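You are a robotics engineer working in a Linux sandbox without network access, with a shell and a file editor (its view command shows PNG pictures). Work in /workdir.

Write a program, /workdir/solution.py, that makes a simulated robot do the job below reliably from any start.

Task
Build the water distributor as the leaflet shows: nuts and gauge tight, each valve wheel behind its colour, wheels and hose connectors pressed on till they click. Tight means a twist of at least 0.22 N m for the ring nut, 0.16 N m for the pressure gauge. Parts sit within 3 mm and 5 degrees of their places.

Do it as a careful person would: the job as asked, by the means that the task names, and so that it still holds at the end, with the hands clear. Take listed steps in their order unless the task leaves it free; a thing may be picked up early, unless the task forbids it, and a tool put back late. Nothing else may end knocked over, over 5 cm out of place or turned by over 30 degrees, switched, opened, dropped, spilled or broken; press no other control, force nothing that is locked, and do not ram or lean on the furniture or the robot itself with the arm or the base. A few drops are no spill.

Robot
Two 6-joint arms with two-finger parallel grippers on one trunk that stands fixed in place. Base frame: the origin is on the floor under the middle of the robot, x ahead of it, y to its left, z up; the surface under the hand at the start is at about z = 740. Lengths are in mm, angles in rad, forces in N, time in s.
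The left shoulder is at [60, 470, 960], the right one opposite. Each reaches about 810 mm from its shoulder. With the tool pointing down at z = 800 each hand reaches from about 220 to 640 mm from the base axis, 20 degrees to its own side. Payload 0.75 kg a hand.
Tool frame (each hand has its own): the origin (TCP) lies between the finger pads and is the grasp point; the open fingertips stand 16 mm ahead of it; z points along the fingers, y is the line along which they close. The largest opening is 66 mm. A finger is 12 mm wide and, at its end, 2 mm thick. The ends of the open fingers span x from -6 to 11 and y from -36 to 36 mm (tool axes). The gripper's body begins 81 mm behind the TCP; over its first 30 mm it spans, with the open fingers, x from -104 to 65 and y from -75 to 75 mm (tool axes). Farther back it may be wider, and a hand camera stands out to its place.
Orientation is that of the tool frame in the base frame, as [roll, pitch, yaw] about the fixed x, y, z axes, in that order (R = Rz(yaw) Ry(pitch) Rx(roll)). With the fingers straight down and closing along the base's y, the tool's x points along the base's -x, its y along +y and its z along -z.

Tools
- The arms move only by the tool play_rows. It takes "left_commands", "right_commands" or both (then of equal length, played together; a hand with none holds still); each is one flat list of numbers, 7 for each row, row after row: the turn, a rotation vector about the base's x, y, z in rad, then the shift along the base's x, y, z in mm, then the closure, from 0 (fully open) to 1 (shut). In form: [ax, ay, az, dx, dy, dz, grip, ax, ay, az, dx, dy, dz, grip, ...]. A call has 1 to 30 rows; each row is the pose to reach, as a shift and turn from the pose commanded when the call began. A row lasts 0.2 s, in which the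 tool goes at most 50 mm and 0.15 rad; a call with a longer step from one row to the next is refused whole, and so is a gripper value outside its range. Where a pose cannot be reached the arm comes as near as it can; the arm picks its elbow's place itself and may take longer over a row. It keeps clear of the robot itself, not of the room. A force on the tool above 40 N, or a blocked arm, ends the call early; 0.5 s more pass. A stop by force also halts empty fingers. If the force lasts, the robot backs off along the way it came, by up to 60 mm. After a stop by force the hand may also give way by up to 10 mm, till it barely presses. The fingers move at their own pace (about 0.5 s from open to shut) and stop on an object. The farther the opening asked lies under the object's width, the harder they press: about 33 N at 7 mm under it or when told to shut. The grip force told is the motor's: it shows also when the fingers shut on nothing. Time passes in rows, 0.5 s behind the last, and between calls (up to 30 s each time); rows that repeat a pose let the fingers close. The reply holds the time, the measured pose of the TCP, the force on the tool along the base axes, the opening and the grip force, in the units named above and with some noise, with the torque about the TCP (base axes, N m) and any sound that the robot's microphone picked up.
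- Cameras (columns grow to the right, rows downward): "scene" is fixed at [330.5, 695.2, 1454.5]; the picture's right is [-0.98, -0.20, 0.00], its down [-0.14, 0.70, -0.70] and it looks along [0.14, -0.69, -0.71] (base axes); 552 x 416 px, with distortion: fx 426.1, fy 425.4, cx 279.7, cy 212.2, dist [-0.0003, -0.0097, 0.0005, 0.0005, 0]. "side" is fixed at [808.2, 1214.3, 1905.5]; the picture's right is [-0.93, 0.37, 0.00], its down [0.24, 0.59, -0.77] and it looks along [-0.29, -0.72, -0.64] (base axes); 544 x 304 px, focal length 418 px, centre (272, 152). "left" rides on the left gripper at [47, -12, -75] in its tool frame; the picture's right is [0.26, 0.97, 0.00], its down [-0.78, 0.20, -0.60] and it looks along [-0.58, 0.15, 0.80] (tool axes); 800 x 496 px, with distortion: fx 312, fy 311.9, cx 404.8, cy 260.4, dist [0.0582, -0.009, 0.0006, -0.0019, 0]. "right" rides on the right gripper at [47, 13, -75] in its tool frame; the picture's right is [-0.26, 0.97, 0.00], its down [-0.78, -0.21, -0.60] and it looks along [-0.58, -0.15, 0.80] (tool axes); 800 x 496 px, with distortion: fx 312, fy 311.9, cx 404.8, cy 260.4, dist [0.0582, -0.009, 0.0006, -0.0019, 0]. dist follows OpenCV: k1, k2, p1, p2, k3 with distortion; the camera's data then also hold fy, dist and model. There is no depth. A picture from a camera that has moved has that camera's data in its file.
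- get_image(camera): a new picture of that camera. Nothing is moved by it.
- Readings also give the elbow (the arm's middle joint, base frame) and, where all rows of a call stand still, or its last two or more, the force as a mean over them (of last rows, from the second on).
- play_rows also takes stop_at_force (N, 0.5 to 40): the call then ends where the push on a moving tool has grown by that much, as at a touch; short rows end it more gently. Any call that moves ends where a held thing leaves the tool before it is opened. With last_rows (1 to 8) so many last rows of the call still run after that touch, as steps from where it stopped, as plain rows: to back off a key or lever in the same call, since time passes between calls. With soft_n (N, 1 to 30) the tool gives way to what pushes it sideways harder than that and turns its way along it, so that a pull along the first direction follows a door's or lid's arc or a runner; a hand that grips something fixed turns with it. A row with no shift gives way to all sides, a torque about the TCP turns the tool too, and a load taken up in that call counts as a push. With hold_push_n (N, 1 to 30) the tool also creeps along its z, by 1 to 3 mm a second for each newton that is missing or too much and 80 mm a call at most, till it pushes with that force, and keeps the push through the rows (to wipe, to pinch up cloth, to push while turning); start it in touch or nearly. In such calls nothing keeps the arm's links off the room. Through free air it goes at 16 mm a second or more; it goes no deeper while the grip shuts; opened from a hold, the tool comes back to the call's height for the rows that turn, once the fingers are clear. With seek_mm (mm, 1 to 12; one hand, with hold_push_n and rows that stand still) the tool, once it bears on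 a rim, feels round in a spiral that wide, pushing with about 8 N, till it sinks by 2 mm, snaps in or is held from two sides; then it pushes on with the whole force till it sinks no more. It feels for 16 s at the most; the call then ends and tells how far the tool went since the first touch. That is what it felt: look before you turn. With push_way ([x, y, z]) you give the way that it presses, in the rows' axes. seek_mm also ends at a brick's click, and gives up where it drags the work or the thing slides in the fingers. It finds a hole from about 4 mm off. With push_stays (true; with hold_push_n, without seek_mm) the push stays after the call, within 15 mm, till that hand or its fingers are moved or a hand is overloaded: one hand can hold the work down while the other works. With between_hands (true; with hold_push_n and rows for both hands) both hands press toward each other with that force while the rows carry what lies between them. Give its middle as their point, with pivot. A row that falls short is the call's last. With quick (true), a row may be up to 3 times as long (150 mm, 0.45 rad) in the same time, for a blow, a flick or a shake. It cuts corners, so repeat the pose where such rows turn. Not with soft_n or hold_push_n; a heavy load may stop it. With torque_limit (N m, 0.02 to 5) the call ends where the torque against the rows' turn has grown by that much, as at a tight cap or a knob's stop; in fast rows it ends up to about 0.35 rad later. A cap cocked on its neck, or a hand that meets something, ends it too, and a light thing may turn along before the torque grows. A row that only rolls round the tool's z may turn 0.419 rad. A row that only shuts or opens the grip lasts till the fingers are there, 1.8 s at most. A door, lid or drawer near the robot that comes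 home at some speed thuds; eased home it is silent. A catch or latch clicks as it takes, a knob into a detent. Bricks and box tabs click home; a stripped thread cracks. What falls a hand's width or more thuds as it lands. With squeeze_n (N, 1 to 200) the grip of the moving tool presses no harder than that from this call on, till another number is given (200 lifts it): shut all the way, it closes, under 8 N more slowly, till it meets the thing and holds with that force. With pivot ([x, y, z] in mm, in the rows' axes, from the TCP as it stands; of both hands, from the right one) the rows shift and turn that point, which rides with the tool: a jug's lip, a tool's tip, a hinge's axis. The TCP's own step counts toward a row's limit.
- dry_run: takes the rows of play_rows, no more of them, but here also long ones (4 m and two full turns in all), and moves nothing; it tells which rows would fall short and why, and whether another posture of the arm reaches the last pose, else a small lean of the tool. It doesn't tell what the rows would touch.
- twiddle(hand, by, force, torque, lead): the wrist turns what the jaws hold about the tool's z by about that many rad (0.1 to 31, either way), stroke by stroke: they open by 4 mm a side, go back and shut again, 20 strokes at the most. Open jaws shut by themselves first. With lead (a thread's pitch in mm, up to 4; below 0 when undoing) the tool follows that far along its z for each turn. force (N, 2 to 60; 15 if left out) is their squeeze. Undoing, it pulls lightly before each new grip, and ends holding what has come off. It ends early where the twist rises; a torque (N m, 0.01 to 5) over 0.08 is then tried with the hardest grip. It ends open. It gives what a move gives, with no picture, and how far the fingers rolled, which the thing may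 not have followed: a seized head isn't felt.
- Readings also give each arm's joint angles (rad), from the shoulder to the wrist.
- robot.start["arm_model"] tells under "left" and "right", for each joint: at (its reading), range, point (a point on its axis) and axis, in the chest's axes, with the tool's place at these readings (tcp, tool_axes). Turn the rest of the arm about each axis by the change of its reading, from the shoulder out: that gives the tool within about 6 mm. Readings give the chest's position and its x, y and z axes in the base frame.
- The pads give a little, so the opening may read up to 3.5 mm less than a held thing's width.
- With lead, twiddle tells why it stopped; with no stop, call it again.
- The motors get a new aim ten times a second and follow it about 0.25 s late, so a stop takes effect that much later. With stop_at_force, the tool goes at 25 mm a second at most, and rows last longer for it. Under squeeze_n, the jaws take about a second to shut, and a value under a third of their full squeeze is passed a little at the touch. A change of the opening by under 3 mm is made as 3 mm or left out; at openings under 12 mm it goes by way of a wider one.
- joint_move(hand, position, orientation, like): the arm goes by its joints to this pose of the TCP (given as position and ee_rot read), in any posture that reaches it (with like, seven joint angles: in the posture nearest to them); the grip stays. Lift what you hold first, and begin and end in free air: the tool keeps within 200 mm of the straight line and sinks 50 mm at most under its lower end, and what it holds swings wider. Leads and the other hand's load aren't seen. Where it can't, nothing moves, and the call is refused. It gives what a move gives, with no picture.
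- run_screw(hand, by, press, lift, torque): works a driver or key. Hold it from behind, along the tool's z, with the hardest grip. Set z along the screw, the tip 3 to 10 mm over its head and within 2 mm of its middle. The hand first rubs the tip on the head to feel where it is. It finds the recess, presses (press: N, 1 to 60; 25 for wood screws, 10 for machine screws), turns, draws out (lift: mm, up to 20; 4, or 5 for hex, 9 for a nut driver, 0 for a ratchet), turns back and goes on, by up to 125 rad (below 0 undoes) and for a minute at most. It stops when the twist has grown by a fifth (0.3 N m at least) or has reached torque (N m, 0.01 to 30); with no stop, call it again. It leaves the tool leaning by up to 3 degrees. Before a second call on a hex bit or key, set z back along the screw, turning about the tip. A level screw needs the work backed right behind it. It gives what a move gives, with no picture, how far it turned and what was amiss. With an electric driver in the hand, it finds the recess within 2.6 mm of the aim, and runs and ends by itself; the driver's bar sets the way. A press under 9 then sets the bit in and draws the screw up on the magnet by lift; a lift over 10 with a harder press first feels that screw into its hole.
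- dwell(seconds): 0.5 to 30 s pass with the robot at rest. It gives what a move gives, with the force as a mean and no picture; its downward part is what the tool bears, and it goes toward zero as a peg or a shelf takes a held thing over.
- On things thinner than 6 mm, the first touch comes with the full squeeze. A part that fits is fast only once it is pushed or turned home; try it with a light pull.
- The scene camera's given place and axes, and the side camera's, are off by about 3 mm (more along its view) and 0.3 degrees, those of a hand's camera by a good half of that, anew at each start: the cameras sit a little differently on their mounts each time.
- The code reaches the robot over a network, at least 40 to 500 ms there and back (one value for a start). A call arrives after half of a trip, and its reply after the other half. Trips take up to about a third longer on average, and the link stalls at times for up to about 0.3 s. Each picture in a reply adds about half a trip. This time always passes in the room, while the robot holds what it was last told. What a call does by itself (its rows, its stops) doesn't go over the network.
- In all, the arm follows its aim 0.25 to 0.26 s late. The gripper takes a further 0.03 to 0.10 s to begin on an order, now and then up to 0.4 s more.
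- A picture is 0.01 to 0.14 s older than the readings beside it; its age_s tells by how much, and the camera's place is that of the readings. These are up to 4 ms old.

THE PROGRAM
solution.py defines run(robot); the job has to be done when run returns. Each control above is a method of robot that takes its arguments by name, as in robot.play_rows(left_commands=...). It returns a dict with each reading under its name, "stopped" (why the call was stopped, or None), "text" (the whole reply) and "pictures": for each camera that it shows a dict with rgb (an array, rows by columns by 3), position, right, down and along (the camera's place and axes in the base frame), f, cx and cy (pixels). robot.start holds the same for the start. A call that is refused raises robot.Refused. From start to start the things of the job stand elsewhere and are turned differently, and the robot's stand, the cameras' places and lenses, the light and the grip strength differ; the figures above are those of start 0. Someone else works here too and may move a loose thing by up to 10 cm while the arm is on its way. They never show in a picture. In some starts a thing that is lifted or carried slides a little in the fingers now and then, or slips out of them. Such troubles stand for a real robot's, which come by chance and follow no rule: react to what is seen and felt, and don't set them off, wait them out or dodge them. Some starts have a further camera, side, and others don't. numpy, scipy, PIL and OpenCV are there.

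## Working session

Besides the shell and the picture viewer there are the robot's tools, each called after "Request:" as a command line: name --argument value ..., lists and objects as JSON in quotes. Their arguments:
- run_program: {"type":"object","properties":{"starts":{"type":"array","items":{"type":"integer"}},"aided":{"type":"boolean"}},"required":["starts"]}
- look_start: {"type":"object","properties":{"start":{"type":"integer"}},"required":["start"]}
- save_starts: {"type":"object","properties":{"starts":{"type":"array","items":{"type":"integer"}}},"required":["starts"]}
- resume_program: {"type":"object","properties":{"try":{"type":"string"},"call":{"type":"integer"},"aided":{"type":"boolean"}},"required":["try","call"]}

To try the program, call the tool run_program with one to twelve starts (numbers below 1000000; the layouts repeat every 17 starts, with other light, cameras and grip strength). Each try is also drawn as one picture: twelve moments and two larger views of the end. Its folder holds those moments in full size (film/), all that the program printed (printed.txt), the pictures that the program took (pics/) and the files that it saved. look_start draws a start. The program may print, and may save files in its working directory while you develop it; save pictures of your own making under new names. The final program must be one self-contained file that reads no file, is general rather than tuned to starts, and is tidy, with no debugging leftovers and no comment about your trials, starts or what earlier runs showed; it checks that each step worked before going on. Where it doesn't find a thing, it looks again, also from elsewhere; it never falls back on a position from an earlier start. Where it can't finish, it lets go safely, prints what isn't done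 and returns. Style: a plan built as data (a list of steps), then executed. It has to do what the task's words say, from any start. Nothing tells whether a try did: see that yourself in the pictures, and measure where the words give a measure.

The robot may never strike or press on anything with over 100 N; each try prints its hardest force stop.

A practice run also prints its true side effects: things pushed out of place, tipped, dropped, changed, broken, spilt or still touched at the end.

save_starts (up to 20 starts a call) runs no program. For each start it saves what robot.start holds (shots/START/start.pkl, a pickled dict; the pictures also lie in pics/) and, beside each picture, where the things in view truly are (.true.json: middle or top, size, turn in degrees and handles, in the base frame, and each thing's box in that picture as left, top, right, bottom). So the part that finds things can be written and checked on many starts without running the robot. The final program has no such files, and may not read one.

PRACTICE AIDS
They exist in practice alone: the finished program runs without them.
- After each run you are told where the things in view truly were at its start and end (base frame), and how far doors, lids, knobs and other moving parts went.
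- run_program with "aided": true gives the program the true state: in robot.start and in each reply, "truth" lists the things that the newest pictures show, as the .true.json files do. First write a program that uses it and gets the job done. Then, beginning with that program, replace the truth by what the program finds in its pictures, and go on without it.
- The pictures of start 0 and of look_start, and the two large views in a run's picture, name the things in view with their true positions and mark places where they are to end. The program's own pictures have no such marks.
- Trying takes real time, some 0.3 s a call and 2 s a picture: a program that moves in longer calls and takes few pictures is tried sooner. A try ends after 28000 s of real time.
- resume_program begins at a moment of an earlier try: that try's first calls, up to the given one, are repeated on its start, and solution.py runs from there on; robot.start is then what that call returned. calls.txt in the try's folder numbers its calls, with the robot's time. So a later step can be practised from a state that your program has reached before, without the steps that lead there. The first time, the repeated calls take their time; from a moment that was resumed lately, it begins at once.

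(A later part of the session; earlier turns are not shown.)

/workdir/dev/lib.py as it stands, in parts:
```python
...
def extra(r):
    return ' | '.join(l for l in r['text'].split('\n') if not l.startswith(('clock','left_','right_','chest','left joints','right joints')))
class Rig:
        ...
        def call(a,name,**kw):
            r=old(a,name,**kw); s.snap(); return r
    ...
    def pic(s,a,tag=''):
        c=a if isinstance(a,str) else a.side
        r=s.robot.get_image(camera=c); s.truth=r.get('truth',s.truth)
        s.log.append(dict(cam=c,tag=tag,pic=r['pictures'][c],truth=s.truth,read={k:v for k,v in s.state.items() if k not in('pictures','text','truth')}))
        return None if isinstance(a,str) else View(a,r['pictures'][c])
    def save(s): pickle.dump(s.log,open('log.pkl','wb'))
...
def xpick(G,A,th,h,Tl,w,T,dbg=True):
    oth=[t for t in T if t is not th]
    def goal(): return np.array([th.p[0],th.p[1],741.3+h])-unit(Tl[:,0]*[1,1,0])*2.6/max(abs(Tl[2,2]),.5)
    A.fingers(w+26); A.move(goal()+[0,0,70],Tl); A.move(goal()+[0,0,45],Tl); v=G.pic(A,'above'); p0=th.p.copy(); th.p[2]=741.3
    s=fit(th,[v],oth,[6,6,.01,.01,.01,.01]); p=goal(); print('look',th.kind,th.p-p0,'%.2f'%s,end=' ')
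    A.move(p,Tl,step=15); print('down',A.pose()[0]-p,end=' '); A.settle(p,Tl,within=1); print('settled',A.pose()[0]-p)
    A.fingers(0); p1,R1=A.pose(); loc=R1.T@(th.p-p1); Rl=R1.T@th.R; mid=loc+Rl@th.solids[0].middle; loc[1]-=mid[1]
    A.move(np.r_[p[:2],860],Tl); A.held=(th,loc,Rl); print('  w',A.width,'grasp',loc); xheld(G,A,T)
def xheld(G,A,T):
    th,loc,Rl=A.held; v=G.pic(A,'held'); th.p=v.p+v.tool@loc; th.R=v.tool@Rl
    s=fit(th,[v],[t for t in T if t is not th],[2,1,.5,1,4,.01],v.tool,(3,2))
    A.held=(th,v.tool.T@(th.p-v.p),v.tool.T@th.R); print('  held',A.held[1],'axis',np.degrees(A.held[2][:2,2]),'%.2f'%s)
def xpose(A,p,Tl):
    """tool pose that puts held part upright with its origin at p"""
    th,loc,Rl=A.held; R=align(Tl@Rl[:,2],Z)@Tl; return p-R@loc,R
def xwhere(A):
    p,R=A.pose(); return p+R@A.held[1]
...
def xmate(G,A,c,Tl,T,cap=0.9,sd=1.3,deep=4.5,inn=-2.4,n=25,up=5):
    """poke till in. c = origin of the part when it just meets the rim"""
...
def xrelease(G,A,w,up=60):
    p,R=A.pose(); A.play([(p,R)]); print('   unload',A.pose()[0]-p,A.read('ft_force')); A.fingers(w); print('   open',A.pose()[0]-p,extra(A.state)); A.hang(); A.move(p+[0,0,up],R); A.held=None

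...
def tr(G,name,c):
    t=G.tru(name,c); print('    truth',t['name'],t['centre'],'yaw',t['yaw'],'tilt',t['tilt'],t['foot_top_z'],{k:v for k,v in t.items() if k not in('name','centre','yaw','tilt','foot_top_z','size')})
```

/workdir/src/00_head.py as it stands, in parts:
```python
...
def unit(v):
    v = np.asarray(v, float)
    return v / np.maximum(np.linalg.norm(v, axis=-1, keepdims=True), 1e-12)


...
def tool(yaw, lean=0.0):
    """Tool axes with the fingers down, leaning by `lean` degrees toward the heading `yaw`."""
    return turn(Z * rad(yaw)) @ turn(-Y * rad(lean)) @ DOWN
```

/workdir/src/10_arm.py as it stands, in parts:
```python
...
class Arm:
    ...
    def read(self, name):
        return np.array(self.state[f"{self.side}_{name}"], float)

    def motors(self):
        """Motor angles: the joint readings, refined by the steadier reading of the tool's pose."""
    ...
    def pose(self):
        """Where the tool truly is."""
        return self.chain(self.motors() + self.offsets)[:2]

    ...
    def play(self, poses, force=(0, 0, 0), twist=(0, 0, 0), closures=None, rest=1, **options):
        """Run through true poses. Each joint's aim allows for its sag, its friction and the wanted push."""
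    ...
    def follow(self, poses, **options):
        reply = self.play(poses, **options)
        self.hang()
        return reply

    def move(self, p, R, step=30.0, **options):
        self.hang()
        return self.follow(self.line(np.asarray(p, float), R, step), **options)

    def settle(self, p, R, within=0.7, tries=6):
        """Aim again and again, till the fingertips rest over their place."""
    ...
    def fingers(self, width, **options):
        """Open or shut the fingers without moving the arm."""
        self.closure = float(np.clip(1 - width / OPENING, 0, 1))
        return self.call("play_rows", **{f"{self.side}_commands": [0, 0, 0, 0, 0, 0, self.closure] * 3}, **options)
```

```bash
cd /workdir && cat > solution.py <<'E'
import sys; sys.path.insert(0,'/workdir/dev')
from lib import *
def run(robot):
    G=Rig(robot,'/workdir/runs/004_start5/cal.pkl','020_start5'); L,R=G.arms
    T=G.T; D=T[0]; Tl=tool(-20); c=D.at(SOCKETS[0])
    out=unit((c-L.shoulder)*[1,1,0]); ac=np.cross(Z,out)
    for rep in range(4):
      for k in range(8):
        d=[ac,out][k%2]*3
        L.play([xpose(L,c+[0,0,1.5]+d*s,Tl) for s in(1,1,.5,0,-.5,-1,-1,-.5,0)]); e=xwhere(L)-c; print('  sweep',k,e,L.read('ft_force'),extra(L.state),G.state['clock'])
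        if e[2]<2.8: break
      if rep<3:
        L.play([xpose(L,c+[0,0,z],Tl) for z in(4,7,10,10,7,4,2)]); print(' again',xwhere(L)-c,L.read('ft_force'))
    for z in (-2,-4,-6,-8,-10,-12):
        L.play([xpose(L,c+[0,0,z],Tl)]); print('  nut',z,xwhere(L)-c,L.read('ft_force'),extra(L.state),G.state['clock'])
    xheld(G,L,T); tr(G,'nut',c)
    G.save()
E
```

```text
(no output)
```

Request:
resume_program --try "020_start5" --call 44 --aided true

```text
start 5: the program ran to its end; ended at 131 s after 24 calls; force stops 0; side effects: wd nut0 is still touched; picture: runs/021_start5/film.png
truly, at the start (base frame, mm): water distributor middle [444.0, 48.0, 767.0], turned -91.0 degrees; valve insert middle [429.0, 484.0, 761.0], turned 47.0 degrees; valve insert middle [567.0, 24.0, 761.0], turned 123.0 degrees; valve insert middle [265.0, 235.0, 761.0], turned 138.0 degrees; valve insert middle [427.0, 263.0, 761.0], turned 41.0 degrees; ring nut middle [313.0, 19.0, 747.0], turned 46.0 degrees; ring nut middle [296.0, -45.0, 747.0], turned -83.0 degrees; ring nut middle [399.0, -173.0, 747.0], turned -109.0 degrees; ring nut middle [305.0, -141.0, 747.0], turned -57.0 degrees; pressure gauge middle [298.0, 315.0, 755.0], turned -59.0 degrees; red valve wheel middle [500.0, 386.0, 749.0], turned -59.0 degrees; blue valve wheel middle [373.0, 304.0, 749.0], turned 6.0 degrees; yellow valve wheel middle [519.0, 287.0, 749.0], turned -117.0 degrees; white valve wheel middle [309.0, 389.0, 749.0], turned -74.0 degrees; hose connector middle [550.0, -69.0, 762.0], turned -85.0 degrees; hose connector middle [361.0, -295.0, 762.0], turned -74.0 degrees
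truly, at the end (base frame, mm): water distributor middle [444.0, 48.0, 767.0], turned -91.0 degrees; valve insert middle [429.0, 484.0, 761.0], turned 47.0 degrees; valve insert middle [567.0, 24.0, 761.0], turned 123.0 degrees; valve insert middle [265.0, 235.0, 761.0], turned 138.0 degrees; valve insert middle [479.0, 114.0, 800.0], turned 42.0 degrees; ring nut middle [479.0, 114.0, 798.0], turned 48.0 degrees; ring nut middle [296.0, -45.0, 747.0], turned -83.0 degrees; ring nut middle [399.0, -173.0, 747.0], turned -109.0 degrees; ring nut middle [305.0, -141.0, 747.0], turned -57.0 degrees; pressure gauge middle [298.0, 315.0, 755.0], turned -59.0 degrees; red valve wheel middle [500.0, 386.0, 749.0], turned -59.0 degrees; blue valve wheel middle [373.0, 304.0, 749.0], turned 6.0 degrees; yellow valve wheel middle [519.0, 287.0, 749.0], turned -117.0 degrees; white valve wheel middle [309.0, 389.0, 749.0], turned -74.0 degrees; hose connector middle [550.0, -69.0, 762.0], turned -85.0 degrees; hose connector middle [361.0, -295.0, 762.0], turned -74.0 degrees
```

```bash
cd /workdir && cat $(ls -d runs/*/ | tail -1)out.txt; tail -4 $(ls -d runs/*/ | tail -1)calls.txt
```

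```text
resume at 72.1 72.1
  sweep 0 [ 0.79 -0.24  4.51] [-3.8  3.5  7.3]  75.1
  sweep 1 [-0.89 -0.    0.38] [-8.3  6.1  2.3]  78.1
 again [0.11 0.14 4.53] [-1.3  0.5  9.1]
  sweep 0 [ 0.39 -0.14  4.59] [-4.9  4.   6.7]  83.8
  sweep 1 [-0.83  0.07  0.28] [-7.7  6.7  2.1]  86.7
 again [ 0.33 -0.21  4.52] [-4.3  3.1  5.2]
  sweep 0 [ 0.78 -0.55  4.61] [ 4.7 -4.3  5.7]  92.3
  sweep 1 [0.35 0.14 4.54] [-7.9  7.4  5.2]  95.3
  sweep 2 [ 0.97 -0.61  4.16] [ 2.6 -2.8  9.3]  98.2
  sweep 3 [ 0.93 -0.5   4.23] [-8.3  7.3  5. ]  101.2
  sweep 4 [ 1.03 -0.63  4.25] [ 4.9 -6.   5.9]  104.2
  sweep 5 [-0.77  0.41 -1.19] [-7.8  6.5  0.4]  107.2
 again [0.31 0.1  4.34] [-0.3  0.   7. ]
  sweep 0 [ 0.5  -0.16  4.35] [-3.7  3.9  6.2]  112.8
  sweep 1 [ 0.32 -0.03  4.29] [-7.7  7.   5.2]  115.8
  sweep 2 [ 0.74 -0.34  4.38] [-5.5  4.6  5.9]  118.8
  sweep 3 [-0.79 -0.14  0.18] [-7.6  6.5  1.1]  121.8
  nut -2 [-0.33 -0.47 -1.63] [-3.1  1.5  2.5]  123.2
  nut -4 [-0.24 -0.02 -4.05] [-4.2  3.4  3.8]  124.6
  nut -6 [-0.24 -0.02 -4.06] [ 0.8 -1.2  2.3]  126.0
  nut -8 [-0.12 -0.03 -4.27] [ 1.  -0.8 12.8]  127.4
  nut -10 [-0.01 -0.1  -4.27] [-0.3  0.2 14. ]  128.8
  nut -12 [-0.02 -0.1  -4.36] [-0.5 -1.  15.1]  130.1
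  held [ 1.67  0.44 18.64] axis [ 0.17 -0.16] 0.93
    truth ring nut [479.0, 114.0, 798.0] yaw 48.0 tilt 0 [790.0, 805.0] {}
65 127.4 s play_rows
66 128.8 s play_rows
67 130.1 s play_rows
68 130.6 s get_image
```

```bash
cd /workdir && cat > solution.py <<'E'
import sys; sys.path.insert(0,'/workdir/dev')
from lib import *
def run(robot):
    G=Rig(robot,'/workdir/runs/004_start5/cal.pkl','021_start5'); L,R=G.arms
    T=G.T; D=T[0]; Tl=tool(-20); c=D.at(SOCKETS[0])
    yaw=-20
    # own strokes: roll only
    p,R0=L.pose(); print(xwhere(L)-c)
    for s in range(9):
        z=(xwhere(L)-c)[2]
        for a0,a1 in ((0,-60),) if s==0 else ((60,0),(0,-60)):
            r=L.play([xpose(L,c+[0,0,z-1],tool(-20+a)) for a in np.linspace(a0,a1,9)[1:]],force=(0,0,-3))
            Rr=L.pose()[1]; print(' stroke',s,a1,'yaw %.1f'%np.degrees(np.arctan2(-Rr[1,0],-Rr[0,0])),xwhere(L)-c,L.read('ft_force'),L.read('ft_torque'),L.width,extra(L.state),G.state['clock'])
        G.pic(L); tr(G,'nut',c)
        z=(xwhere(L)-c)[2]
        L.play([xpose(L,c+[0,0,z],tool(-80))]); L.fingers(46)
        L.follow([xpose(L,c+[0,0,z],tool(-20+a)) for a in np.linspace(-60,60,17)[1:]]); print('   back',xwhere(L)-c)
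        L.settle(*xpose(L,c+[0,0,z],tool(40)),within=1.2)
        L.fingers(0); print('   grip',xwhere(L)-c,L.width)
    G.save()
E
```

```text
(no output)
```

Request:
resume_program --try "021_start5" --call 64 --aided true

```text
start 5: the program ran to its end; ended at 271 s after 64 calls; force stops 0; side effects: wd nut0 is still touched; picture: runs/022_start5/film.png
truly, at the start (base frame, mm): water distributor middle [444.0, 48.0, 767.0], turned -91.0 degrees; valve insert middle [429.0, 484.0, 761.0], turned 47.0 degrees; valve insert middle [567.0, 24.0, 761.0], turned 123.0 degrees; valve insert middle [265.0, 235.0, 761.0], turned 138.0 degrees; valve insert middle [427.0, 263.0, 761.0], turned 41.0 degrees; ring nut middle [313.0, 19.0, 747.0], turned 46.0 degrees; ring nut middle [296.0, -45.0, 747.0], turned -83.0 degrees; ring nut middle [399.0, -173.0, 747.0], turned -109.0 degrees; ring nut middle [305.0, -141.0, 747.0], turned -57.0 degrees; pressure gauge middle [298.0, 315.0, 755.0], turned -59.0 degrees; red valve wheel middle [500.0, 386.0, 749.0], turned -59.0 degrees; blue valve wheel middle [373.0, 304.0, 749.0], turned 6.0 degrees; yellow valve wheel middle [519.0, 287.0, 749.0], turned -117.0 degrees; white valve wheel middle [309.0, 389.0, 749.0], turned -74.0 degrees; hose connector middle [550.0, -69.0, 762.0], turned -85.0 degrees; hose connector middle [361.0, -295.0, 762.0], turned -74.0 degrees
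truly, at the end (base frame, mm): water distributor middle [444.0, 48.0, 767.0], turned -91.0 degrees; valve insert middle [429.0, 484.0, 761.0], turned 47.0 degrees; valve insert middle [567.0, 24.0, 761.0], turned 123.0 degrees; valve insert middle [265.0, 235.0, 761.0], turned 138.0 degrees; valve insert middle [479.0, 114.0, 800.0], turned 42.0 degrees; ring nut middle [480.0, 114.0, 793.0], turned 115.0 degrees; ring nut middle [296.0, -45.0, 747.0], turned -83.0 degrees; ring nut middle [399.0, -173.0, 747.0], turned -109.0 degrees; ring nut middle [305.0, -141.0, 747.0], turned -57.0 degrees; pressure gauge middle [298.0, 315.0, 755.0], turned -59.0 degrees; red valve wheel middle [500.0, 386.0, 749.0], turned -59.0 degrees; blue valve wheel middle [373.0, 304.0, 749.0], turned 6.0 degrees; yellow valve wheel middle [519.0, 287.0, 749.0], turned -117.0 degrees; white valve wheel middle [309.0, 389.0, 749.0], turned -74.0 degrees; hose connector middle [550.0, -69.0, 762.0], turned -85.0 degrees; hose connector middle [361.0, -295.0, 762.0], turned -74.0 degrees
```

```bash
cd /workdir && cat $(ls -d runs/*/ | tail -1)out.txt; tail -2 $(ls -d runs/*/ | tail -1)calls.txt
```

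```text
resume at 126.0 126.0
[-0.15  0.08 -4.15]
 stroke 0 -60 yaw -79.8 [-0.23 -0.41 -4.51] [ 5.2 -5.1  3.6] [0.01 0.02 0.12] 34.4  129.0
    truth ring nut [479.0, 114.0, 798.0] yaw -12.0 tilt 0 [790.0, 805.0] {}
   back [ 0.15 -0.08 -6.15]
   grip [-0.16  0.41 -6.26] 34.4
 stroke 1 0 yaw -19.3 [ 0.35  0.11 -6.66] [-7.2  6.   5.3] [-0.11 -0.04  0.09] 34.4  142.2
 stroke 1 -60 yaw -79.2 [ 0.   -0.64 -6.98] [ 6.7 -7.9  0. ] [0.   0.   0.11] 34.4  145.0
    truth ring nut [479.0, 114.0, 797.0] yaw -131.0 tilt 0 [789.0, 804.0] {}
   back [ 0.5  -0.14 -6.35]
   grip [-0.06  0.41 -6.47] 34.4
 stroke 2 0 yaw -19.2 [ 0.21 -0.12 -6.91] [-2.6  3.5  6.8] [0.01 0.17 0.13] 34.4  158.1
 stroke 2 -60 yaw -79.3 [-0.13 -0.64 -7.04] [ 7.7 -8.5 -0.2] [0.12 0.11 0.1 ] 34.1  160.9
    truth ring nut [479.0, 114.0, 796.0] yaw 110.0 tilt 0 [789.0, 804.0] {}
   back [ 0.75  0.48 -7.06]
   grip [ 0.4   0.88 -7.18] 34.1
 stroke 3 0 yaw -19.2 [ 0.93 -0.23 -7.61] [-5.7  4.2  4.4] [-0.12 -0.02  0.14] 34.1  174.2
 stroke 3 -60 yaw -79.4 [ 0.11 -1.18 -7.94] [ 5.  -4.6  1.3] [-0.12  0.03  0.11] 34.1  176.9
    truth ring nut [479.0, 114.0, 796.0] yaw -8.0 tilt 0 [788.0, 803.0] {}
   back [ 0.49  0.71 -7.74]
   grip [ 0.5   0.75 -7.81] 34.1
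 stroke 4 0 yaw -19.3 [ 0.71 -0.11 -8.13] [-5.5  5.4  3.9] [-0.37  0.04  0.12] 34.1  190.0
 stroke 4 -60 yaw -79.5 [ 0.   -0.86 -8.45] [ 8.7 -8.2  0.6] [0.04 0.39 0.11] 34.1  192.8
    truth ring nut [479.0, 114.0, 795.0] yaw -127.0 tilt 0 [788.0, 803.0] {}
   back [-1.28  0.78 -8.37]
   grip [-0.03  0.39 -8.56] 33.8
 stroke 5 0 yaw -19.9 [ 0.41 -0.09 -8.71] [-4.6  4.7  6.1] [0.2  0.15 0.15] 33.8  208.9
 stroke 5 -60 yaw -79.9 [ 0.06 -0.57 -8.98] [ 5.9 -6.3  0.6] [ 0.07 -0.19  0.13] 33.8  212.0
    truth ring nut [479.0, 114.0, 795.0] yaw 113.0 tilt 0 [787.0, 802.0] {}
   back [ 0.19 -0.28 -8.86]
   grip [-0.32  0.07 -8.73] 33.8
 stroke 6 0 yaw -19.5 [-0.14 -0.08 -9.31] [-1.6  0.3  5. ] [0.26 0.25 0.16] 33.8  225.2
 stroke 6 -60 yaw -79.5 [-0.15 -0.37 -9.3 ] [ 8.8 -8.  -0.6] [0.1  0.3  0.15] 33.8  228.0
    truth ring nut [479.0, 114.0, 794.0] yaw -6.0 tilt 0 [786.0, 802.0] {}
   back [ 0.21 -0.38 -8.29]
   grip [-0.27  0.1  -8.37] 33.8
 stroke 7 0 yaw -19.7 [-0.17  0.17 -8.89] [-7.5  6.1  5.7] [-0.27 -0.05  0.09] 33.8  241.1
 stroke 7 -60 yaw -79.5 [-0.13 -0.34 -9.11] [ 3.7 -3.7  0.5] [-0.2   0.17  0.12] 33.8  243.9
    truth ring nut [479.0, 114.0, 793.0] yaw -125.0 tilt 0 [786.0, 801.0] {}
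   back [ 0.54  0.3  -9.38]
   grip [ 0.18  0.59 -9.48] 33.8
 stroke 8 0 yaw -19.5 [ 0.64 -0.12 -9.83] [-7.7  5.4  6.2] [-0.29 -0.1   0.11] 33.8  257.1
 stroke 8 -60 yaw -79.1 [ -0.07  -0.8  -10.06] [10.1 -9.7 -0.5] [0.   0.55 0.08] 33.8  259.9
    truth ring nut [479.0, 114.0, 793.0] yaw 115.0 tilt 0 [785.0, 800.0] {}
   back [ -0.02   0.19 -10.17]
   grip [ -0.25   0.36 -10.23] 33.8
127 268.5 s play_rows
128 270.3 s play_rows
```

```bash
cd /workdir && cat > solution.py <<'E'
import sys; sys.path.insert(0,'/workdir/dev')
from lib import *
def run(robot):
    G=Rig(robot,'/workdir/runs/004_start5/cal.pkl','022_start5'); L,R=G.arms
    T=G.T; D=T[0]; Tl=tool(-20); c=D.at(SOCKETS[0])
    z=(xwhere(L)-c)[2]
    for a in np.arange(30,-100,-10):
        r=L.play([xpose(L,c+[0,0,z-1],tool(a))],force=(0,0,-1))
        Rr=L.pose()[1]; print(' roll',a,'yaw %.1f'%np.degrees(np.arctan2(-Rr[1,0],-Rr[0,0])),'lag %.2f'%np.degrees(L.aim-L.motors())[5],xwhere(L)-c,L.read('ft_force'),L.read('ft_torque'),L.width,L.read('gripper_force'),extra(L.state),G.state['clock'])
        G.pic(L); tr(G,'nut',c)
    G.save()
E
```

```text
(no output)
```

Request:
resume_program --try "022_start5" --call 128 --aided true

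```text
start 5: the program ran to its end; ended at 300 s after 26 calls; force stops 0; side effects: wd nut0 is still touched; picture: runs/023_start5/film.png
truly, at the start (base frame, mm): water distributor middle [444.0, 48.0, 767.0], turned -91.0 degrees; valve insert middle [429.0, 484.0, 761.0], turned 47.0 degrees; valve insert middle [567.0, 24.0, 761.0], turned 123.0 degrees; valve insert middle [265.0, 235.0, 761.0], turned 138.0 degrees; valve insert middle [427.0, 263.0, 761.0], turned 41.0 degrees; ring nut middle [313.0, 19.0, 747.0], turned 46.0 degrees; ring nut middle [296.0, -45.0, 747.0], turned -83.0 degrees; ring nut middle [399.0, -173.0, 747.0], turned -109.0 degrees; ring nut middle [305.0, -141.0, 747.0], turned -57.0 degrees; pressure gauge middle [298.0, 315.0, 755.0], turned -59.0 degrees; red valve wheel middle [500.0, 386.0, 749.0], turned -59.0 degrees; blue valve wheel middle [373.0, 304.0, 749.0], turned 6.0 degrees; yellow valve wheel middle [519.0, 287.0, 749.0], turned -117.0 degrees; white valve wheel middle [309.0, 389.0, 749.0], turned -74.0 degrees; hose connector middle [550.0, -69.0, 762.0], turned -85.0 degrees; hose connector middle [361.0, -295.0, 762.0], turned -74.0 degrees
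truly, at the end (base frame, mm): water distributor middle [444.0, 48.0, 767.0], turned -91.0 degrees; valve insert middle [429.0, 484.0, 761.0], turned 47.0 degrees; valve insert middle [567.0, 24.0, 761.0], turned 123.0 degrees; valve insert middle [265.0, 235.0, 761.0], turned 138.0 degrees; valve insert middle [479.0, 114.0, 800.0], turned 41.0 degrees; ring nut middle [480.0, 114.0, 792.0], turned 30.0 degrees; ring nut middle [296.0, -45.0, 747.0], turned -83.0 degrees; ring nut middle [399.0, -173.0, 747.0], turned -109.0 degrees; ring nut middle [305.0, -141.0, 747.0], turned -57.0 degrees; pressure gauge middle [298.0, 315.0, 755.0], turned -59.0 degrees; red valve wheel middle [500.0, 386.0, 749.0], turned -59.0 degrees; blue valve wheel middle [373.0, 304.0, 749.0], turned 6.0 degrees; yellow valve wheel middle [519.0, 287.0, 749.0], turned -117.0 degrees; white valve wheel middle [309.0, 389.0, 749.0], turned -74.0 degrees; hose connector middle [550.0, -69.0, 762.0], turned -85.0 degrees; hose connector middle [361.0, -295.0, 762.0], turned -74.0 degrees
```

```bash
cd /workdir && cat $(ls -d runs/*/ | tail -1)out.txt; tail -2 $(ls -d runs/*/ | tail -1)calls.txt
```

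```text
resume at 270.3 270.3
 roll 30 yaw 30.6 lag -0.55 [ -0.13   0.18 -10.5 ] [-8.5  7.9  3.1] [-0.4  -0.28  0.09] 33.8 32.9  271.9
    truth ring nut [480.0, 114.0, 793.0] yaw 105.0 tilt 0 [785.0, 800.0] {}
 roll 20 yaw 20.5 lag -0.60 [ -0.22   0.19 -10.53] [-6.9  5.5  3.9] [0.21 0.27 0.12] 33.8 33.4  274.3
    truth ring nut [480.0, 114.0, 793.0] yaw 95.0 tilt 0 [785.0, 800.0] {}
 roll 10 yaw 10.7 lag -0.74 [ -0.09   0.1  -10.76] [-8.5  7.6  3.1] [-0.38 -0.14  0.12] 33.8 33.1  276.6
    truth ring nut [480.0, 114.0, 793.0] yaw 85.0 tilt 0 [785.0, 800.0] {}
 roll 0 yaw 0.5 lag -0.66 [ -0.08   0.14 -10.75] [-8.   6.   3.3] [0.07 0.18 0.12] 33.8 33.1  278.9
    truth ring nut [480.0, 114.0, 793.0] yaw 75.0 tilt 0 [785.0, 800.0] {}
 roll -10 yaw -9.3 lag -0.81 [  0.1    0.1  -10.55] [-8.5  6.8  3.8] [-0.29 -0.09  0.13] 33.8 32.9  281.2
    truth ring nut [480.0, 114.0, 793.0] yaw 65.0 tilt 0 [785.0, 800.0] {}
 roll -20 yaw -19.2 lag -1.00 [  0.11   0.09 -10.58] [-1.   1.   2.7] [0.16 0.13 0.09] 33.8 33.4  283.5
    truth ring nut [480.0, 114.0, 793.0] yaw 55.0 tilt 0 [785.0, 800.0] {}
 roll -30 yaw -29.2 lag -1.02 [  0.1   -0.02 -10.72] [ 2.4 -1.9  3.4] [ 0.18 -0.08  0.3 ] 33.8 32.8  285.7
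    truth ring nut [480.0, 114.0, 792.0] yaw 45.0 tilt 0 [785.0, 800.0] {}
 roll -40 yaw -38.4 lag -1.64 [  0.02  -0.07 -10.67] [ 1.7 -3.2  0.4] [0.16 0.09 0.63] 33.8 33.3  288.0
    truth ring nut [480.0, 114.0, 792.0] yaw 36.0 tilt 0 [785.0, 800.0] {}
 roll -50 yaw -48.2 lag -1.80 [ -0.25   0.12 -10.72] [-3.9  1.6 -0.4] [ 0.01 -0.14  0.69] 34.4 33.1  290.2
    truth ring nut [480.0, 114.0, 792.0] yaw 31.0 tilt 0 [785.0, 800.0] {}
 roll -60 yaw -58.6 lag -1.35 [  0.57  -1.05 -10.7 ] [ 4.2 -5.3  4. ] [0.01 0.06 0.55] 34.7 32.7  292.5
    truth ring nut [480.0, 114.0, 792.0] yaw 31.0 tilt 0 [785.0, 800.0] {}
 roll -70 yaw -69.1 lag -0.98 [ -0.11   0.05 -10.81] [ 3.  -3.  -0.6] [-0.15  0.04  0.23] 34.1 33.1  294.8
    truth ring nut [480.0, 114.0, 792.0] yaw 31.0 tilt 0 [785.0, 800.0] {}
 roll -80 yaw -77.8 lag -2.21 [ -0.64   1.2  -10.77] [ 6.1 -5.   0.3] [0.07 0.15 0.79] 34.1 33.0  297.1
    truth ring nut [480.0, 114.0, 792.0] yaw 30.0 tilt 0 [785.0, 800.0] {}
 roll -90 yaw -88.0 lag -1.85 [ -0.23   4.1  -10.74] [ 2.1 -3.6  1.4] [-0.03 -0.01  0.64] 34.7 33.2  299.4
    truth ring nut [480.0, 114.0, 792.0] yaw 30.0 tilt 0 [785.0, 800.0] {}
153 299.4 s play_rows
154 299.8 s get_image
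```

```bash
cd /workdir
tail -28 runs/023_start5/calls.txt | head -18
cat > solution.py <<'E'
import sys; sys.path.insert(0,'/workdir/dev')
from lib import *
def yawof(A):
    Rr=A.pose()[1]; return np.degrees(np.arctan2(-Rr[1,0],-Rr[0,0]))
def run(robot):
    G=Rig(robot,'/workdir/runs/004_start5/cal.pkl','023_start5'); L,R=G.arms
    T=G.T; D=T[0]; Tl=tool(-20); c=D.at(SOCKETS[0])
    T[5].p=c-[0,0,10]; T[5].R=np.eye(3)
    xrelease(G,L,50,70)
    th=T[9]; xpick(G,L,th,29,Tl,40,T)
    c=D.at(STUD); L.move(*xpose(L,c+[0,0,60],Tl)); xheld(G,L,T)
    e=xmate(G,L,c+[0,0,0],Tl,T,cap=.9,deep=5,inn=-2.4,n=12)
    for z in (-4,-6,-8,-10):
        L.play([xpose(L,c+[0,0,z],Tl)]); print('  gauge',z,xwhere(L)-c,L.read('ft_force'),extra(L.state),G.state['clock'])
    xheld(G,L,T); tr(G,'gauge',c)
    G.save()
E
```

```text
127 268.5 s play_rows
128 270.3 s play_rows
129 271.9 s play_rows
130 272.5 s get_image
131 274.3 s play_rows
132 274.8 s get_image
133 276.6 s play_rows
134 277.1 s get_image
135 278.9 s play_rows
136 279.4 s get_image
137 281.2 s play_rows
138 281.7 s get_image
139 283.5 s play_rows
140 283.9 s get_image
141 285.7 s play_rows
142 286.2 s get_image
143 288.0 s play_rows
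144 288.4 s get_image
```

Request:
resume_program --try "023_start5" --call 143 --aided true

```text
start 5: the program ran to its end; ended at 324 s after 21 calls; force stops 0; side effects: wd gauge is still touched; picture: runs/024_start5/film.png
truly, at the start (base frame, mm): water distributor middle [444.0, 48.0, 767.0], turned -91.0 degrees; valve insert middle [429.0, 484.0, 761.0], turned 47.0 degrees; valve insert middle [567.0, 24.0, 761.0], turned 123.0 degrees; valve insert middle [265.0, 235.0, 761.0], turned 138.0 degrees; valve insert middle [427.0, 263.0, 761.0], turned 41.0 degrees; ring nut middle [313.0, 19.0, 747.0], turned 46.0 degrees; ring nut middle [296.0, -45.0, 747.0], turned -83.0 degrees; ring nut middle [399.0, -173.0, 747.0], turned -109.0 degrees; ring nut middle [305.0, -141.0, 747.0], turned -57.0 degrees; pressure gauge middle [298.0, 315.0, 755.0], turned -59.0 degrees; red valve wheel middle [500.0, 386.0, 749.0], turned -59.0 degrees; blue valve wheel middle [373.0, 304.0, 749.0], turned 6.0 degrees; yellow valve wheel middle [519.0, 287.0, 749.0], turned -117.0 degrees; white valve wheel middle [309.0, 389.0, 749.0], turned -74.0 degrees; hose connector middle [550.0, -69.0, 762.0], turned -85.0 degrees; hose connector middle [361.0, -295.0, 762.0], turned -74.0 degrees
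truly, at the end (base frame, mm): water distributor middle [444.0, 48.0, 767.0], turned -91.0 degrees; valve insert middle [429.0, 484.0, 761.0], turned 47.0 degrees; valve insert middle [567.0, 24.0, 761.0], turned 123.0 degrees; valve insert middle [265.0, 235.0, 761.0], turned 138.0 degrees; valve insert middle [479.0, 114.0, 800.0], turned 42.0 degrees; ring nut middle [479.0, 114.0, 792.0], turned 36.0 degrees; ring nut middle [296.0, -45.0, 747.0], turned -83.0 degrees; ring nut middle [399.0, -173.0, 747.0], turned -109.0 degrees; ring nut middle [305.0, -141.0, 747.0], turned -57.0 degrees; pressure gauge middle [481.0, 180.0, 797.0], turned -59.0 degrees; red valve wheel middle [500.0, 386.0, 749.0], turned -59.0 degrees; blue valve wheel middle [373.0, 304.0, 749.0], turned 6.0 degrees; yellow valve wheel middle [519.0, 287.0, 749.0], turned -117.0 degrees; white valve wheel middle [309.0, 389.0, 749.0], turned -74.0 degrees; hose connector middle [550.0, -69.0, 762.0], turned -85.0 degrees; hose connector middle [361.0, -295.0, 762.0], turned -74.0 degrees
```

```bash
cd /workdir && cat $(ls -d runs/*/ | tail -1)out.txt; tail -8 $(ls -d runs/*/ | tail -1)calls.txt
```

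```text
resume at 288.0 288.0
   unload [ 0.03  0.08 -0.01] [ 0.   0.3 -0.1]
   open [-0.09 -0.11  0.01] 
look gauge [ 1.41 -2.42  1.12] 1.00 down [-0.04 -0.2  -0.38] settled [-0.04 -0.2  -0.38]
  w 40.6 grasp [ 1.99  0.03 28.34]
  held [ 1.89 -0.16 28.53] axis [ 0.17 -0.08] 1.00
  held [ 1.97  0.38 28.68] axis [-0.46  0.08] 0.96
   poke 0 [0. 0.] [ 0.42  0.1  -4.12] [2.  0.5 6.1] 
  gauge -4 [ 0.25  0.13 -3.98] [-5.2  4.9  1.5]  319.0
  gauge -6 [ 0.36  0.09 -4.07] [-3.3  3.1  4.6]  320.4
  gauge -8 [ 0.36  0.09 -4.07] [-2.8  3.7  6.8]  321.7
  gauge -10 [ 0.58  0.08 -4.2 ] [-4.6  4.2 12.8]  323.1
  held [ 2.14 -0.15 29.  ] axis [-0.9   0.31] 0.94
    truth pressure gauge [481.0, 180.0, 797.0] yaw -59.0 tilt 0 [782.0, 812.0] {}
157 314.3 s play_rows
158 316.1 s play_rows
159 317.6 s play_rows
160 319.0 s play_rows
161 320.4 s play_rows
162 321.7 s play_rows
163 323.1 s play_rows
164 323.5 s get_image
```

```bash
cd /workdir && cat >> dev/lib.py <<'E'
def yawof(A):
    Rr=A.pose()[1]; return np.degrees(np.arctan2(-Rr[1,0],-Rr[0,0]))
E
cat > solution.py <<'E'
import sys; sys.path.insert(0,'/workdir/dev')
from lib import *
def run(robot):
    G=Rig(robot,'/workdir/runs/004_start5/cal.pkl','024_start5'); L,R=G.arms
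    T=G.T; D=T[0]; Tl=tool(-20); c=D.at(STUD)
    for k in range(8):
        r=L.call('twiddle',hand='left',by=3.14,force=20,torque=0.25,lead=1.5)
        print(k,xwhere(L)-c,'yaw %.1f'%yawof(L),L.read('ft_force'),L.read('ft_torque'),L.width,extra(L.state),G.state['clock'])
        G.pic(L); tr(G,'gauge',c)
    G.save()
E
```

```text
(no output)
```

Request:
resume_program --try "024_start5" --call 161 --aided true

```text
start 5: the program ran to its end; ended at 578 s after 16 calls; force stops 0; side effects: none; picture: runs/025_start5/film.png
truly, at the start (base frame, mm): water distributor middle [444.0, 48.0, 767.0], turned -91.0 degrees; valve insert middle [429.0, 484.0, 761.0], turned 47.0 degrees; valve insert middle [567.0, 24.0, 761.0], turned 123.0 degrees; valve insert middle [265.0, 235.0, 761.0], turned 138.0 degrees; valve insert middle [427.0, 263.0, 761.0], turned 41.0 degrees; ring nut middle [313.0, 19.0, 747.0], turned 46.0 degrees; ring nut middle [296.0, -45.0, 747.0], turned -83.0 degrees; ring nut middle [399.0, -173.0, 747.0], turned -109.0 degrees; ring nut middle [305.0, -141.0, 747.0], turned -57.0 degrees; pressure gauge middle [298.0, 315.0, 755.0], turned -59.0 degrees; red valve wheel middle [500.0, 386.0, 749.0], turned -59.0 degrees; blue valve wheel middle [373.0, 304.0, 749.0], turned 6.0 degrees; yellow valve wheel middle [519.0, 287.0, 749.0], turned -117.0 degrees; white valve wheel middle [309.0, 389.0, 749.0], turned -74.0 degrees; hose connector middle [550.0, -69.0, 762.0], turned -85.0 degrees; hose connector middle [361.0, -295.0, 762.0], turned -74.0 degrees
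truly, at the end (base frame, mm): water distributor middle [439.0, 50.0, 767.0], turned -89.0 degrees; valve insert middle [429.0, 484.0, 761.0], turned 47.0 degrees; valve insert middle [567.0, 24.0, 761.0], turned 123.0 degrees; valve insert middle [265.0, 235.0, 761.0], turned 138.0 degrees; valve insert middle [471.0, 117.0, 800.0], turned 44.0 degrees; ring nut middle [472.0, 117.0, 792.0], turned 38.0 degrees; ring nut middle [296.0, -45.0, 747.0], turned -83.0 degrees; ring nut middle [399.0, -173.0, 747.0], turned -109.0 degrees; ring nut middle [305.0, -141.0, 747.0], turned -57.0 degrees; pressure gauge middle [471.0, 183.0, 796.0], turned 64.0 degrees; red valve wheel middle [500.0, 386.0, 749.0], turned -59.0 degrees; blue valve wheel middle [373.0, 304.0, 749.0], turned 6.0 degrees; yellow valve wheel middle [519.0, 287.0, 749.0], turned -117.0 degrees; white valve wheel middle [309.0, 389.0, 749.0], turned -74.0 degrees; hose connector middle [550.0, -69.0, 762.0], turned -85.0 degrees; hose connector middle [361.0, -295.0, 762.0], turned -74.0 degrees
```

```bash
cd /workdir && cat $(ls -d runs/*/ | tail -1)out.txt; tail -3 $(ls -d runs/*/ | tail -1)calls.txt
```

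```text
resume at 320.4 320.4
0 [  8.7    4.15 -19.82] yaw 148.3 [2.3 1.1 6. ] [-0.05  0.13 -0.08] 65.7 fingers rolled: 3.019 | strokes: 5 385.8
    truth pressure gauge [481.0, 180.0, 796.0] yaw 132.0 tilt 0 [781.0, 811.0] {}
1 [  1.91   0.61 -19.26] yaw 152.5 [ 3.7 -2.   2.7] [-0.19  0.09 -0.14] 66.0 stopped: the force on the tool changed by as much as was asked; the commanded pose is now the measured one | fingers rolled: 0.384 | strokes: 2 435.2
    truth pressure gauge [481.0, 180.0, 796.0] yaw 110.0 tilt 0 [781.0, 811.0] {}
2 [  0.43   2.39 -38.74] yaw -116.1 [ 2.  -1.3  0.2] [0.02 0.08 0.07] 66.0 fingers rolled: 0.0 | strokes: 2 | stopped: the twist at the wrist rose to the torque asked for 487.0
    truth pressure gauge [482.0, 180.0, 796.0] yaw 109.0 tilt 0 [781.0, 811.0] {}
3 [  7.15   5.45 -24.32] yaw -150.1 [-0.1  1.2  4. ] [ 0.23 -0.02  0.04] 66.0 stopped: the force on the tool changed by as much as was asked; the commanded pose is now the measured one | fingers rolled: 0.0 | strokes: 1 514.0
    truth pressure gauge [482.0, 180.0, 796.0] yaw 109.0 tilt 0 [781.0, 811.0] {}
4 [17.97 10.53 12.02] yaw -115.2 [ 1.5 -0.3  3.5] [0.   0.16 0.01] 66.0 stopped: the force on the tool changed by as much as was asked; the commanded pose is now the measured one | fingers rolled: 0.716 | strokes: 2 564.9
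    truth pressure gauge [471.0, 183.0, 796.0] yaw 95.0 tilt 0 [781.0, 811.0] {}
5 [17.62 10.28 12.94] yaw -115.3 [-3.9  3.7 -0.3] [-0.05 -0.06 -0.06] 0.0 fingers rolled: 0.0 | strokes: 0 | stopped: the jaws are shut, and hold nothing 570.2
    truth pressure gauge [471.0, 183.0, 796.0] yaw 64.0 tilt 0 [781.0, 811.0] {}
6 [17.62 10.28 12.94] yaw -115.3 [-4.   2.6  0.3] [-0.07 -0.01 -0.03] 0.0 fingers rolled: 0.0 | strokes: 0 | stopped: the jaws are shut, and hold nothing 573.4
    truth pressure gauge [471.0, 183.0, 796.0] yaw 64.0 tilt 0 [781.0, 811.0] {}
7 [17.62 10.18 12.94] yaw -115.3 [-3.7  3.3  0.2] [-0.05 -0.06 -0.03] 0.0 fingers rolled: 0.0 | strokes: 0 | stopped: the jaws are shut, and hold nothing 576.5
    truth pressure gauge [471.0, 183.0, 796.0] yaw 64.0 tilt 0 [781.0, 811.0] {}
175 573.8 s get_image
176 576.5 s twiddle
177 577.1 s get_image
```

```bash
cd /workdir
cat > solution.py <<'E'
import sys; sys.path.insert(0,'/workdir/dev')
from lib import *
def run(robot):
    G=Rig(robot,'/workdir/runs/004_start5/cal.pkl','024_start5'); L,R=G.arms
    T=G.T; D=T[0]; c=D.at(STUD); a=-20; over=0
    for s in range(8):
        while a>-130:
            z=(xwhere(L)-c)[2]; step=30 if not over else 6
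            r=L.play([xpose(L,c+[0,0,z-.5],tool(b)) for b in np.linspace(a,a-step,5)[1:]],force=(0,0,-2),torque_limit=0.2 if not over else None); 
            a=yawof(L) if r['stopped'] else a-step
            print(' stroke',s,'yaw %.1f'%yawof(L),xwhere(L)-c,L.read('ft_force'),L.read('ft_torque'),L.width,extra(L.state),G.state['clock'])
            if L.read('ft_torque')[2]>.25 or r['stopped'] or over: over+=1; G.pic(L); tr(G,'gauge',c)
            if over>9: break
        G.pic(L); tr(G,'gauge',c)
        if over>9: break
        z=(xwhere(L)-c)[2]
        L.play([xpose(L,c+[0,0,z],tool(a))]); L.fingers(54)
        L.follow([xpose(L,c+[0,0,z],tool(b)) for b in np.linspace(a,80,25)[1:]]); print('   back',xwhere(L)-c); a=80
        L.fingers(0); print('   grip',xwhere(L)-c,L.width)
    G.save()
E
sed -i 's/,torque_limit=0.2 if not over else None)/,**({} if over else dict(torque_limit=0.2)))/' solution.py
```

```text
(no output)
```

Request:
resume_program --try "024_start5" --call 161 --aided true

```text
start 5: the program ran to its end; ended at 511 s after 86 calls; force stops 0; side effects: wd gauge is still touched; picture: runs/026_start5/film.png
truly, at the start (base frame, mm): water distributor middle [444.0, 48.0, 767.0], turned -91.0 degrees; valve insert middle [429.0, 484.0, 761.0], turned 47.0 degrees; valve insert middle [567.0, 24.0, 761.0], turned 123.0 degrees; valve insert middle [265.0, 235.0, 761.0], turned 138.0 degrees; valve insert middle [427.0, 263.0, 761.0], turned 41.0 degrees; ring nut middle [313.0, 19.0, 747.0], turned 46.0 degrees; ring nut middle [296.0, -45.0, 747.0], turned -83.0 degrees; ring nut middle [399.0, -173.0, 747.0], turned -109.0 degrees; ring nut middle [305.0, -141.0, 747.0], turned -57.0 degrees; pressure gauge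 middle [298.0, 315.0, 755.0], turned -59.0 degrees; red valve wheel middle [500.0, 386.0, 749.0], turned -59.0 degrees; blue valve wheel middle [373.0, 304.0, 749.0], turned 6.0 degrees; yellow valve wheel middle [519.0, 287.0, 749.0], turned -117.0 degrees; white valve wheel middle [309.0, 389.0, 749.0], turned -74.0 degrees; hose connector middle [550.0, -69.0, 762.0], turned -85.0 degrees; hose connector middle [361.0, -295.0, 762.0], turned -74.0 degrees
truly, at the end (base frame, mm): water distributor middle [444.0, 48.0, 767.0], turned -91.0 degrees; valve insert middle [429.0, 484.0, 761.0], turned 47.0 degrees; valve insert middle [567.0, 24.0, 761.0], turned 123.0 degrees; valve insert middle [265.0, 235.0, 761.0], turned 138.0 degrees; valve insert middle [479.0, 114.0, 800.0], turned 42.0 degrees; ring nut middle [479.0, 114.0, 792.0], turned 36.0 degrees; ring nut middle [296.0, -45.0, 747.0], turned -83.0 degrees; ring nut middle [399.0, -173.0, 747.0], turned -109.0 degrees; ring nut middle [305.0, -141.0, 747.0], turned -57.0 degrees; pressure gauge middle [481.0, 180.0, 793.0], turned -59.0 degrees; red valve wheel middle [500.0, 386.0, 749.0], turned -59.0 degrees; blue valve wheel middle [373.0, 304.0, 749.0], turned 6.0 degrees; yellow valve wheel middle [519.0, 287.0, 749.0], turned -117.0 degrees; white valve wheel middle [309.0, 389.0, 749.0], turned -74.0 degrees; hose connector middle [550.0, -69.0, 762.0], turned -85.0 degrees; hose connector middle [361.0, -295.0, 762.0], turned -74.0 degrees
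```

```bash
cd /workdir && cat $(ls -d runs/*/ | tail -1)out.txt; tail -3 $(ls -d runs/*/ | tail -1)calls.txt
```

```text
resume at 320.4 320.4
 stroke 0 yaw -49.7 [ 0.25 -0.45 -4.21] [ 1.1 -0.8  3.7] [-0.05  0.2   0.08] 40.6  322.5
 stroke 0 yaw -79.4 [ 0.18 -0.65 -4.28] [ 4.5 -3.7  4.5] [0.03 0.43 0.13] 40.6  324.5
 stroke 0 yaw -109.6 [-0.24 -0.74 -4.34] [ 4.8 -4.5  4.9] [0.13 0.39 0.1 ] 40.6  326.4
 stroke 0 yaw -139.8 [-1.06 -0.78 -4.57] [ 1.3 -2.5  0.3] [0.27 0.28 0.11] 40.6  328.4
    truth pressure gauge [481.0, 180.0, 797.0] yaw -179.0 tilt 0 [782.0, 812.0] {}
   back [-1.94 -0.82 -5.43]
   grip [-1.52 -0.84 -5.32] 40.3
 stroke 1 yaw 50.1 [-1.93 -0.65 -5.61] [-1.5 -0.4  4.9] [0.21 0.13 0.1 ] 40.3  348.3
 stroke 1 yaw 20.2 [-2.09 -0.03 -5.73] [-2.8  0.4  3.6] [0.44 0.12 0.09] 40.3  350.3
 stroke 1 yaw -9.4 [-1.82  0.78 -5.9 ] [-0.7 -0.6  5.7] [0.53 0.07 0.14] 40.3  352.2
 stroke 1 yaw -39.9 [-1.41  1.23 -6.01] [-2.   0.4  4.2] [ 0.24 -0.3   0.06] 40.3  354.4
 stroke 1 yaw -69.9 [-0.68  1.42 -6.2 ] [-9.1  7.1  7.4] [ 0.23 -0.38  0.08] 40.3  356.4
 stroke 1 yaw -99.7 [-0.24  1.12 -6.13] [ 3.1 -2.4  5.6] [0.17 0.02 0.14] 40.3  358.6
 stroke 1 yaw -129.6 [ 0.07  0.7  -6.1 ] [ 2.6 -1.4  2.5] [0.44 0.32 0.1 ] 40.3  360.6
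    truth pressure gauge [481.0, 180.0, 796.0] yaw -29.0 tilt 0 [781.0, 811.0] {}
   back [ 0.15 -0.51 -6.47]
   grip [-0.92 -0.62 -6.72] 40.6
 stroke 2 yaw 50.3 [-1.15 -0.24 -6.83] [ 2.  -3.7  1.5] [0.27 0.17 0.09] 40.6  380.5
 stroke 2 yaw 20.5 [-1.25  0.21 -7.16] [0.6 0.2 9.2] [0.22 0.3  0.15] 40.6  382.7
 stroke 2 yaw -9.7 [-0.84  0.65 -7.27] [ 0.   0.5 11.1] [0.33 0.15 0.12] 40.6  384.7
 stroke 2 yaw -39.9 [-0.67  0.91 -7.25] [ 3.  -2.3  5.4] [ 0.46 -0.22  0.1 ] 40.6  386.7
 stroke 2 yaw -69.7 [ 0.    1.11 -7.34] [-7.8  4.9  5.4] [ 0.09 -0.51  0.08] 40.6  388.7
 stroke 2 yaw -99.6 [ 0.11  0.74 -7.49] [-2.1  2.6  1.7] [ 0.02 -0.11  0.06] 40.6  390.9
 stroke 2 yaw -129.5 [ 0.3   0.33 -7.63] [-5.3  4.   3.7] [ 0.03 -0.18  0.07] 40.6  392.8
    truth pressure gauge [481.0, 180.0, 795.0] yaw 122.0 tilt 0 [780.0, 810.0] {}
   back [-0.66 -0.37 -8.61]
   grip [-0.81 -0.6  -8.59] 40.3
 stroke 3 yaw 50.5 [-1.11 -0.23 -8.71] [-0.8 -0.6 -0.1] [0.09 0.1  0.11] 40.3  413.8
 stroke 3 yaw 20.3 [-1.14  0.51 -8.74] [-2.2 -0.2  4.6] [0.4  0.36 0.15] 40.3  415.8
 stroke 3 yaw -9.2 [-0.86  0.74 -8.93] [-6.3  4.7  5.5] [ 0.17 -0.03  0.12] 40.3  417.7
 stroke 3 yaw -39.3 [-0.53  0.81 -9.02] [-0.8 -1.2  1.2] [ 0.23 -0.18  0.09] 40.3  419.7
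 stroke 3 yaw -69.5 [-0.11  0.97 -9.16] [ 4.  -2.5  6.6] [ 0.31 -0.07  0.08] 40.3  421.7
 stroke 3 yaw -99.6 [ 0.31  0.44 -9.19] [-5.1  3.8  3.5] [ 0.   -0.47  0.01] 40.3  423.9
 stroke 3 yaw -129.6 [ 0.38  0.36 -9.25] [ 2.  -0.3  5. ] [0.16 0.09 0.1 ] 40.3  426.1
    truth pressure gauge [481.0, 180.0, 794.0] yaw -87.0 tilt 0 [779.0, 809.0] {}
   back [ -0.56  -0.8  -10.12]
   grip [ -1.    -0.51 -10.09] 40.6
 stroke 4 yaw 50.5 [ -1.3   -0.18 -10.22] [-0.9  0.   4.1] [0.18 0.31 0.13] 40.6  446.6
 stroke 4 yaw 20.5 [ -1.35   0.32 -10.34] [-0.8  0.5  4.4] [0.25 0.27 0.12] 40.6  448.6
 stroke 4 yaw -9.3 [ -1.08   0.76 -10.36] [-1.3 -1.4  2.5] [ 0.4  -0.07  0.11] 40.6  450.6
 stroke 4 yaw -39.3 [ -0.6    1.02 -10.48] [ 4.  -3.9  4.5] [0.2  0.16 0.12] 40.6  452.5
 stroke 4 yaw -69.5 [ -0.38   1.02 -10.73] [-6.4  3.2  4.8] [ 0.13 -0.48  0.07] 40.6  454.6
 stroke 4 yaw -99.7 [  0.14   0.62 -10.65] [-1.9  1.3  5.1] [ 0.02 -0.32  0.07] 40.6  456.5
 stroke 4 yaw -129.5 [  0.38   0.3  -10.73] [ 4.5 -2.3  5.8] [0.39 0.36 0.13] 40.6  458.7
    truth pressure gauge [481.0, 180.0, 794.0] yaw 63.0 tilt 0 [779.0, 809.0] {}
   back [ -2.     0.23 -10.37]
   grip [ -1.45   0.01 -10.28] 40.6
 stroke 5 yaw 50.9 [ -1.47   0.09 -10.53] [-1.3  0.1  4.5] [0.37 0.48 0.13] 40.6  479.2
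 stroke 5 yaw 20.5 [ -1.16   0.72 -10.75] [ 0.2 -1.5 -0.3] [0.53 0.29 0.09] 40.6  481.1
 stroke 5 yaw -9.5 [ -0.86   0.39 -10.59] [ 1.5 -2.2  4.2] [0.53 0.09 0.13] 40.6  483.2
 stroke 5 yaw -39.3 [ -0.75   0.97 -11.19] [-0.9 -1.3  2.7] [ 0.34 -0.36  0.33] 40.6  485.6
    truth pressure gauge [481.0, 180.0, 793.0] yaw -56.0 tilt 0 [778.0, 808.0] {}
 stroke 5 yaw -44.1 [ -0.11  -0.12 -10.9 ] [ 1.4 -2.3  0.8] [0.05 0.04 0.61] 40.6  488.2
    truth pressure gauge [481.0, 180.0, 793.0] yaw -59.0 tilt 0 [778.0, 808.0] {}
 stroke 5 yaw -50.3 [ -0.44   0.04 -10.89] [-0.5 -1.7 -0.5] [ 0.12 -0.13  0.67] 40.3  490.9
    truth pressure gauge [481.0, 180.0, 793.0] yaw -59.0 tilt 0 [778.0, 808.0] {}
 stroke 5 yaw -56.0 [ -0.06  -0.43 -10.84] [ 0.6 -2.8  1. ] [0.07 0.1  0.72] 40.6  493.6
    truth pressure gauge [481.0, 180.0, 793.0] yaw -59.0 tilt 0 [778.0, 808.0] {}
 stroke 5 yaw -62.7 [  0.07  -0.79 -11.25] [ 4.2 -4.5  3.8] [0.05 0.09 0.49] 40.6  496.3
    truth pressure gauge [481.0, 180.0, 793.0] yaw -59.0 tilt 0 [778.0, 808.0] {}
 stroke 5 yaw -68.2 [ -0.39  -0.18 -11.24] [ 0.9 -1.   0.4] [0.11 0.01 0.76] 40.3  498.9
    truth pressure gauge [481.0, 180.0, 793.0] yaw -59.0 tilt 0 [778.0, 808.0] {}
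 stroke 5 yaw -74.0 [  0.12  -0.7  -11.25] [ 3.  -4.   4.5] [0.03 0.31 0.74] 40.6  501.7
    truth pressure gauge [481.0, 180.0, 793.0] yaw -59.0 tilt 0 [778.0, 808.0] {}
 stroke 5 yaw -80.6 [ -0.13  -0.54 -11.31] [ 4.1 -4.7  3.7] [0.09 0.07 0.46] 40.6  504.5
    truth pressure gauge [481.0, 180.0, 793.0] yaw -59.0 tilt 0 [778.0, 808.0] {}
 stroke 5 yaw -86.3 [ -0.51  -0.47 -11.03] [-2.9  1.4  0.4] [-0.02 -0.01  0.73] 40.3  507.1
    truth pressure gauge [481.0, 180.0, 793.0] yaw -59.0 tilt 0 [778.0, 808.0] {}
 stroke 5 yaw -92.2 [ -0.43  -0.2  -11.01] [-1.4 -0.9 -1.1] [ 0.02 -0.12  0.73] 40.6  509.8
    truth pressure gauge [481.0, 180.0, 793.0] yaw -59.0 tilt 0 [778.0, 808.0] {}
    truth pressure gauge [481.0, 180.0, 793.0] yaw -59.0 tilt 0 [778.0, 808.0] {}
245 509.8 s play_rows
246 510.2 s get_image
247 510.9 s get_image
```

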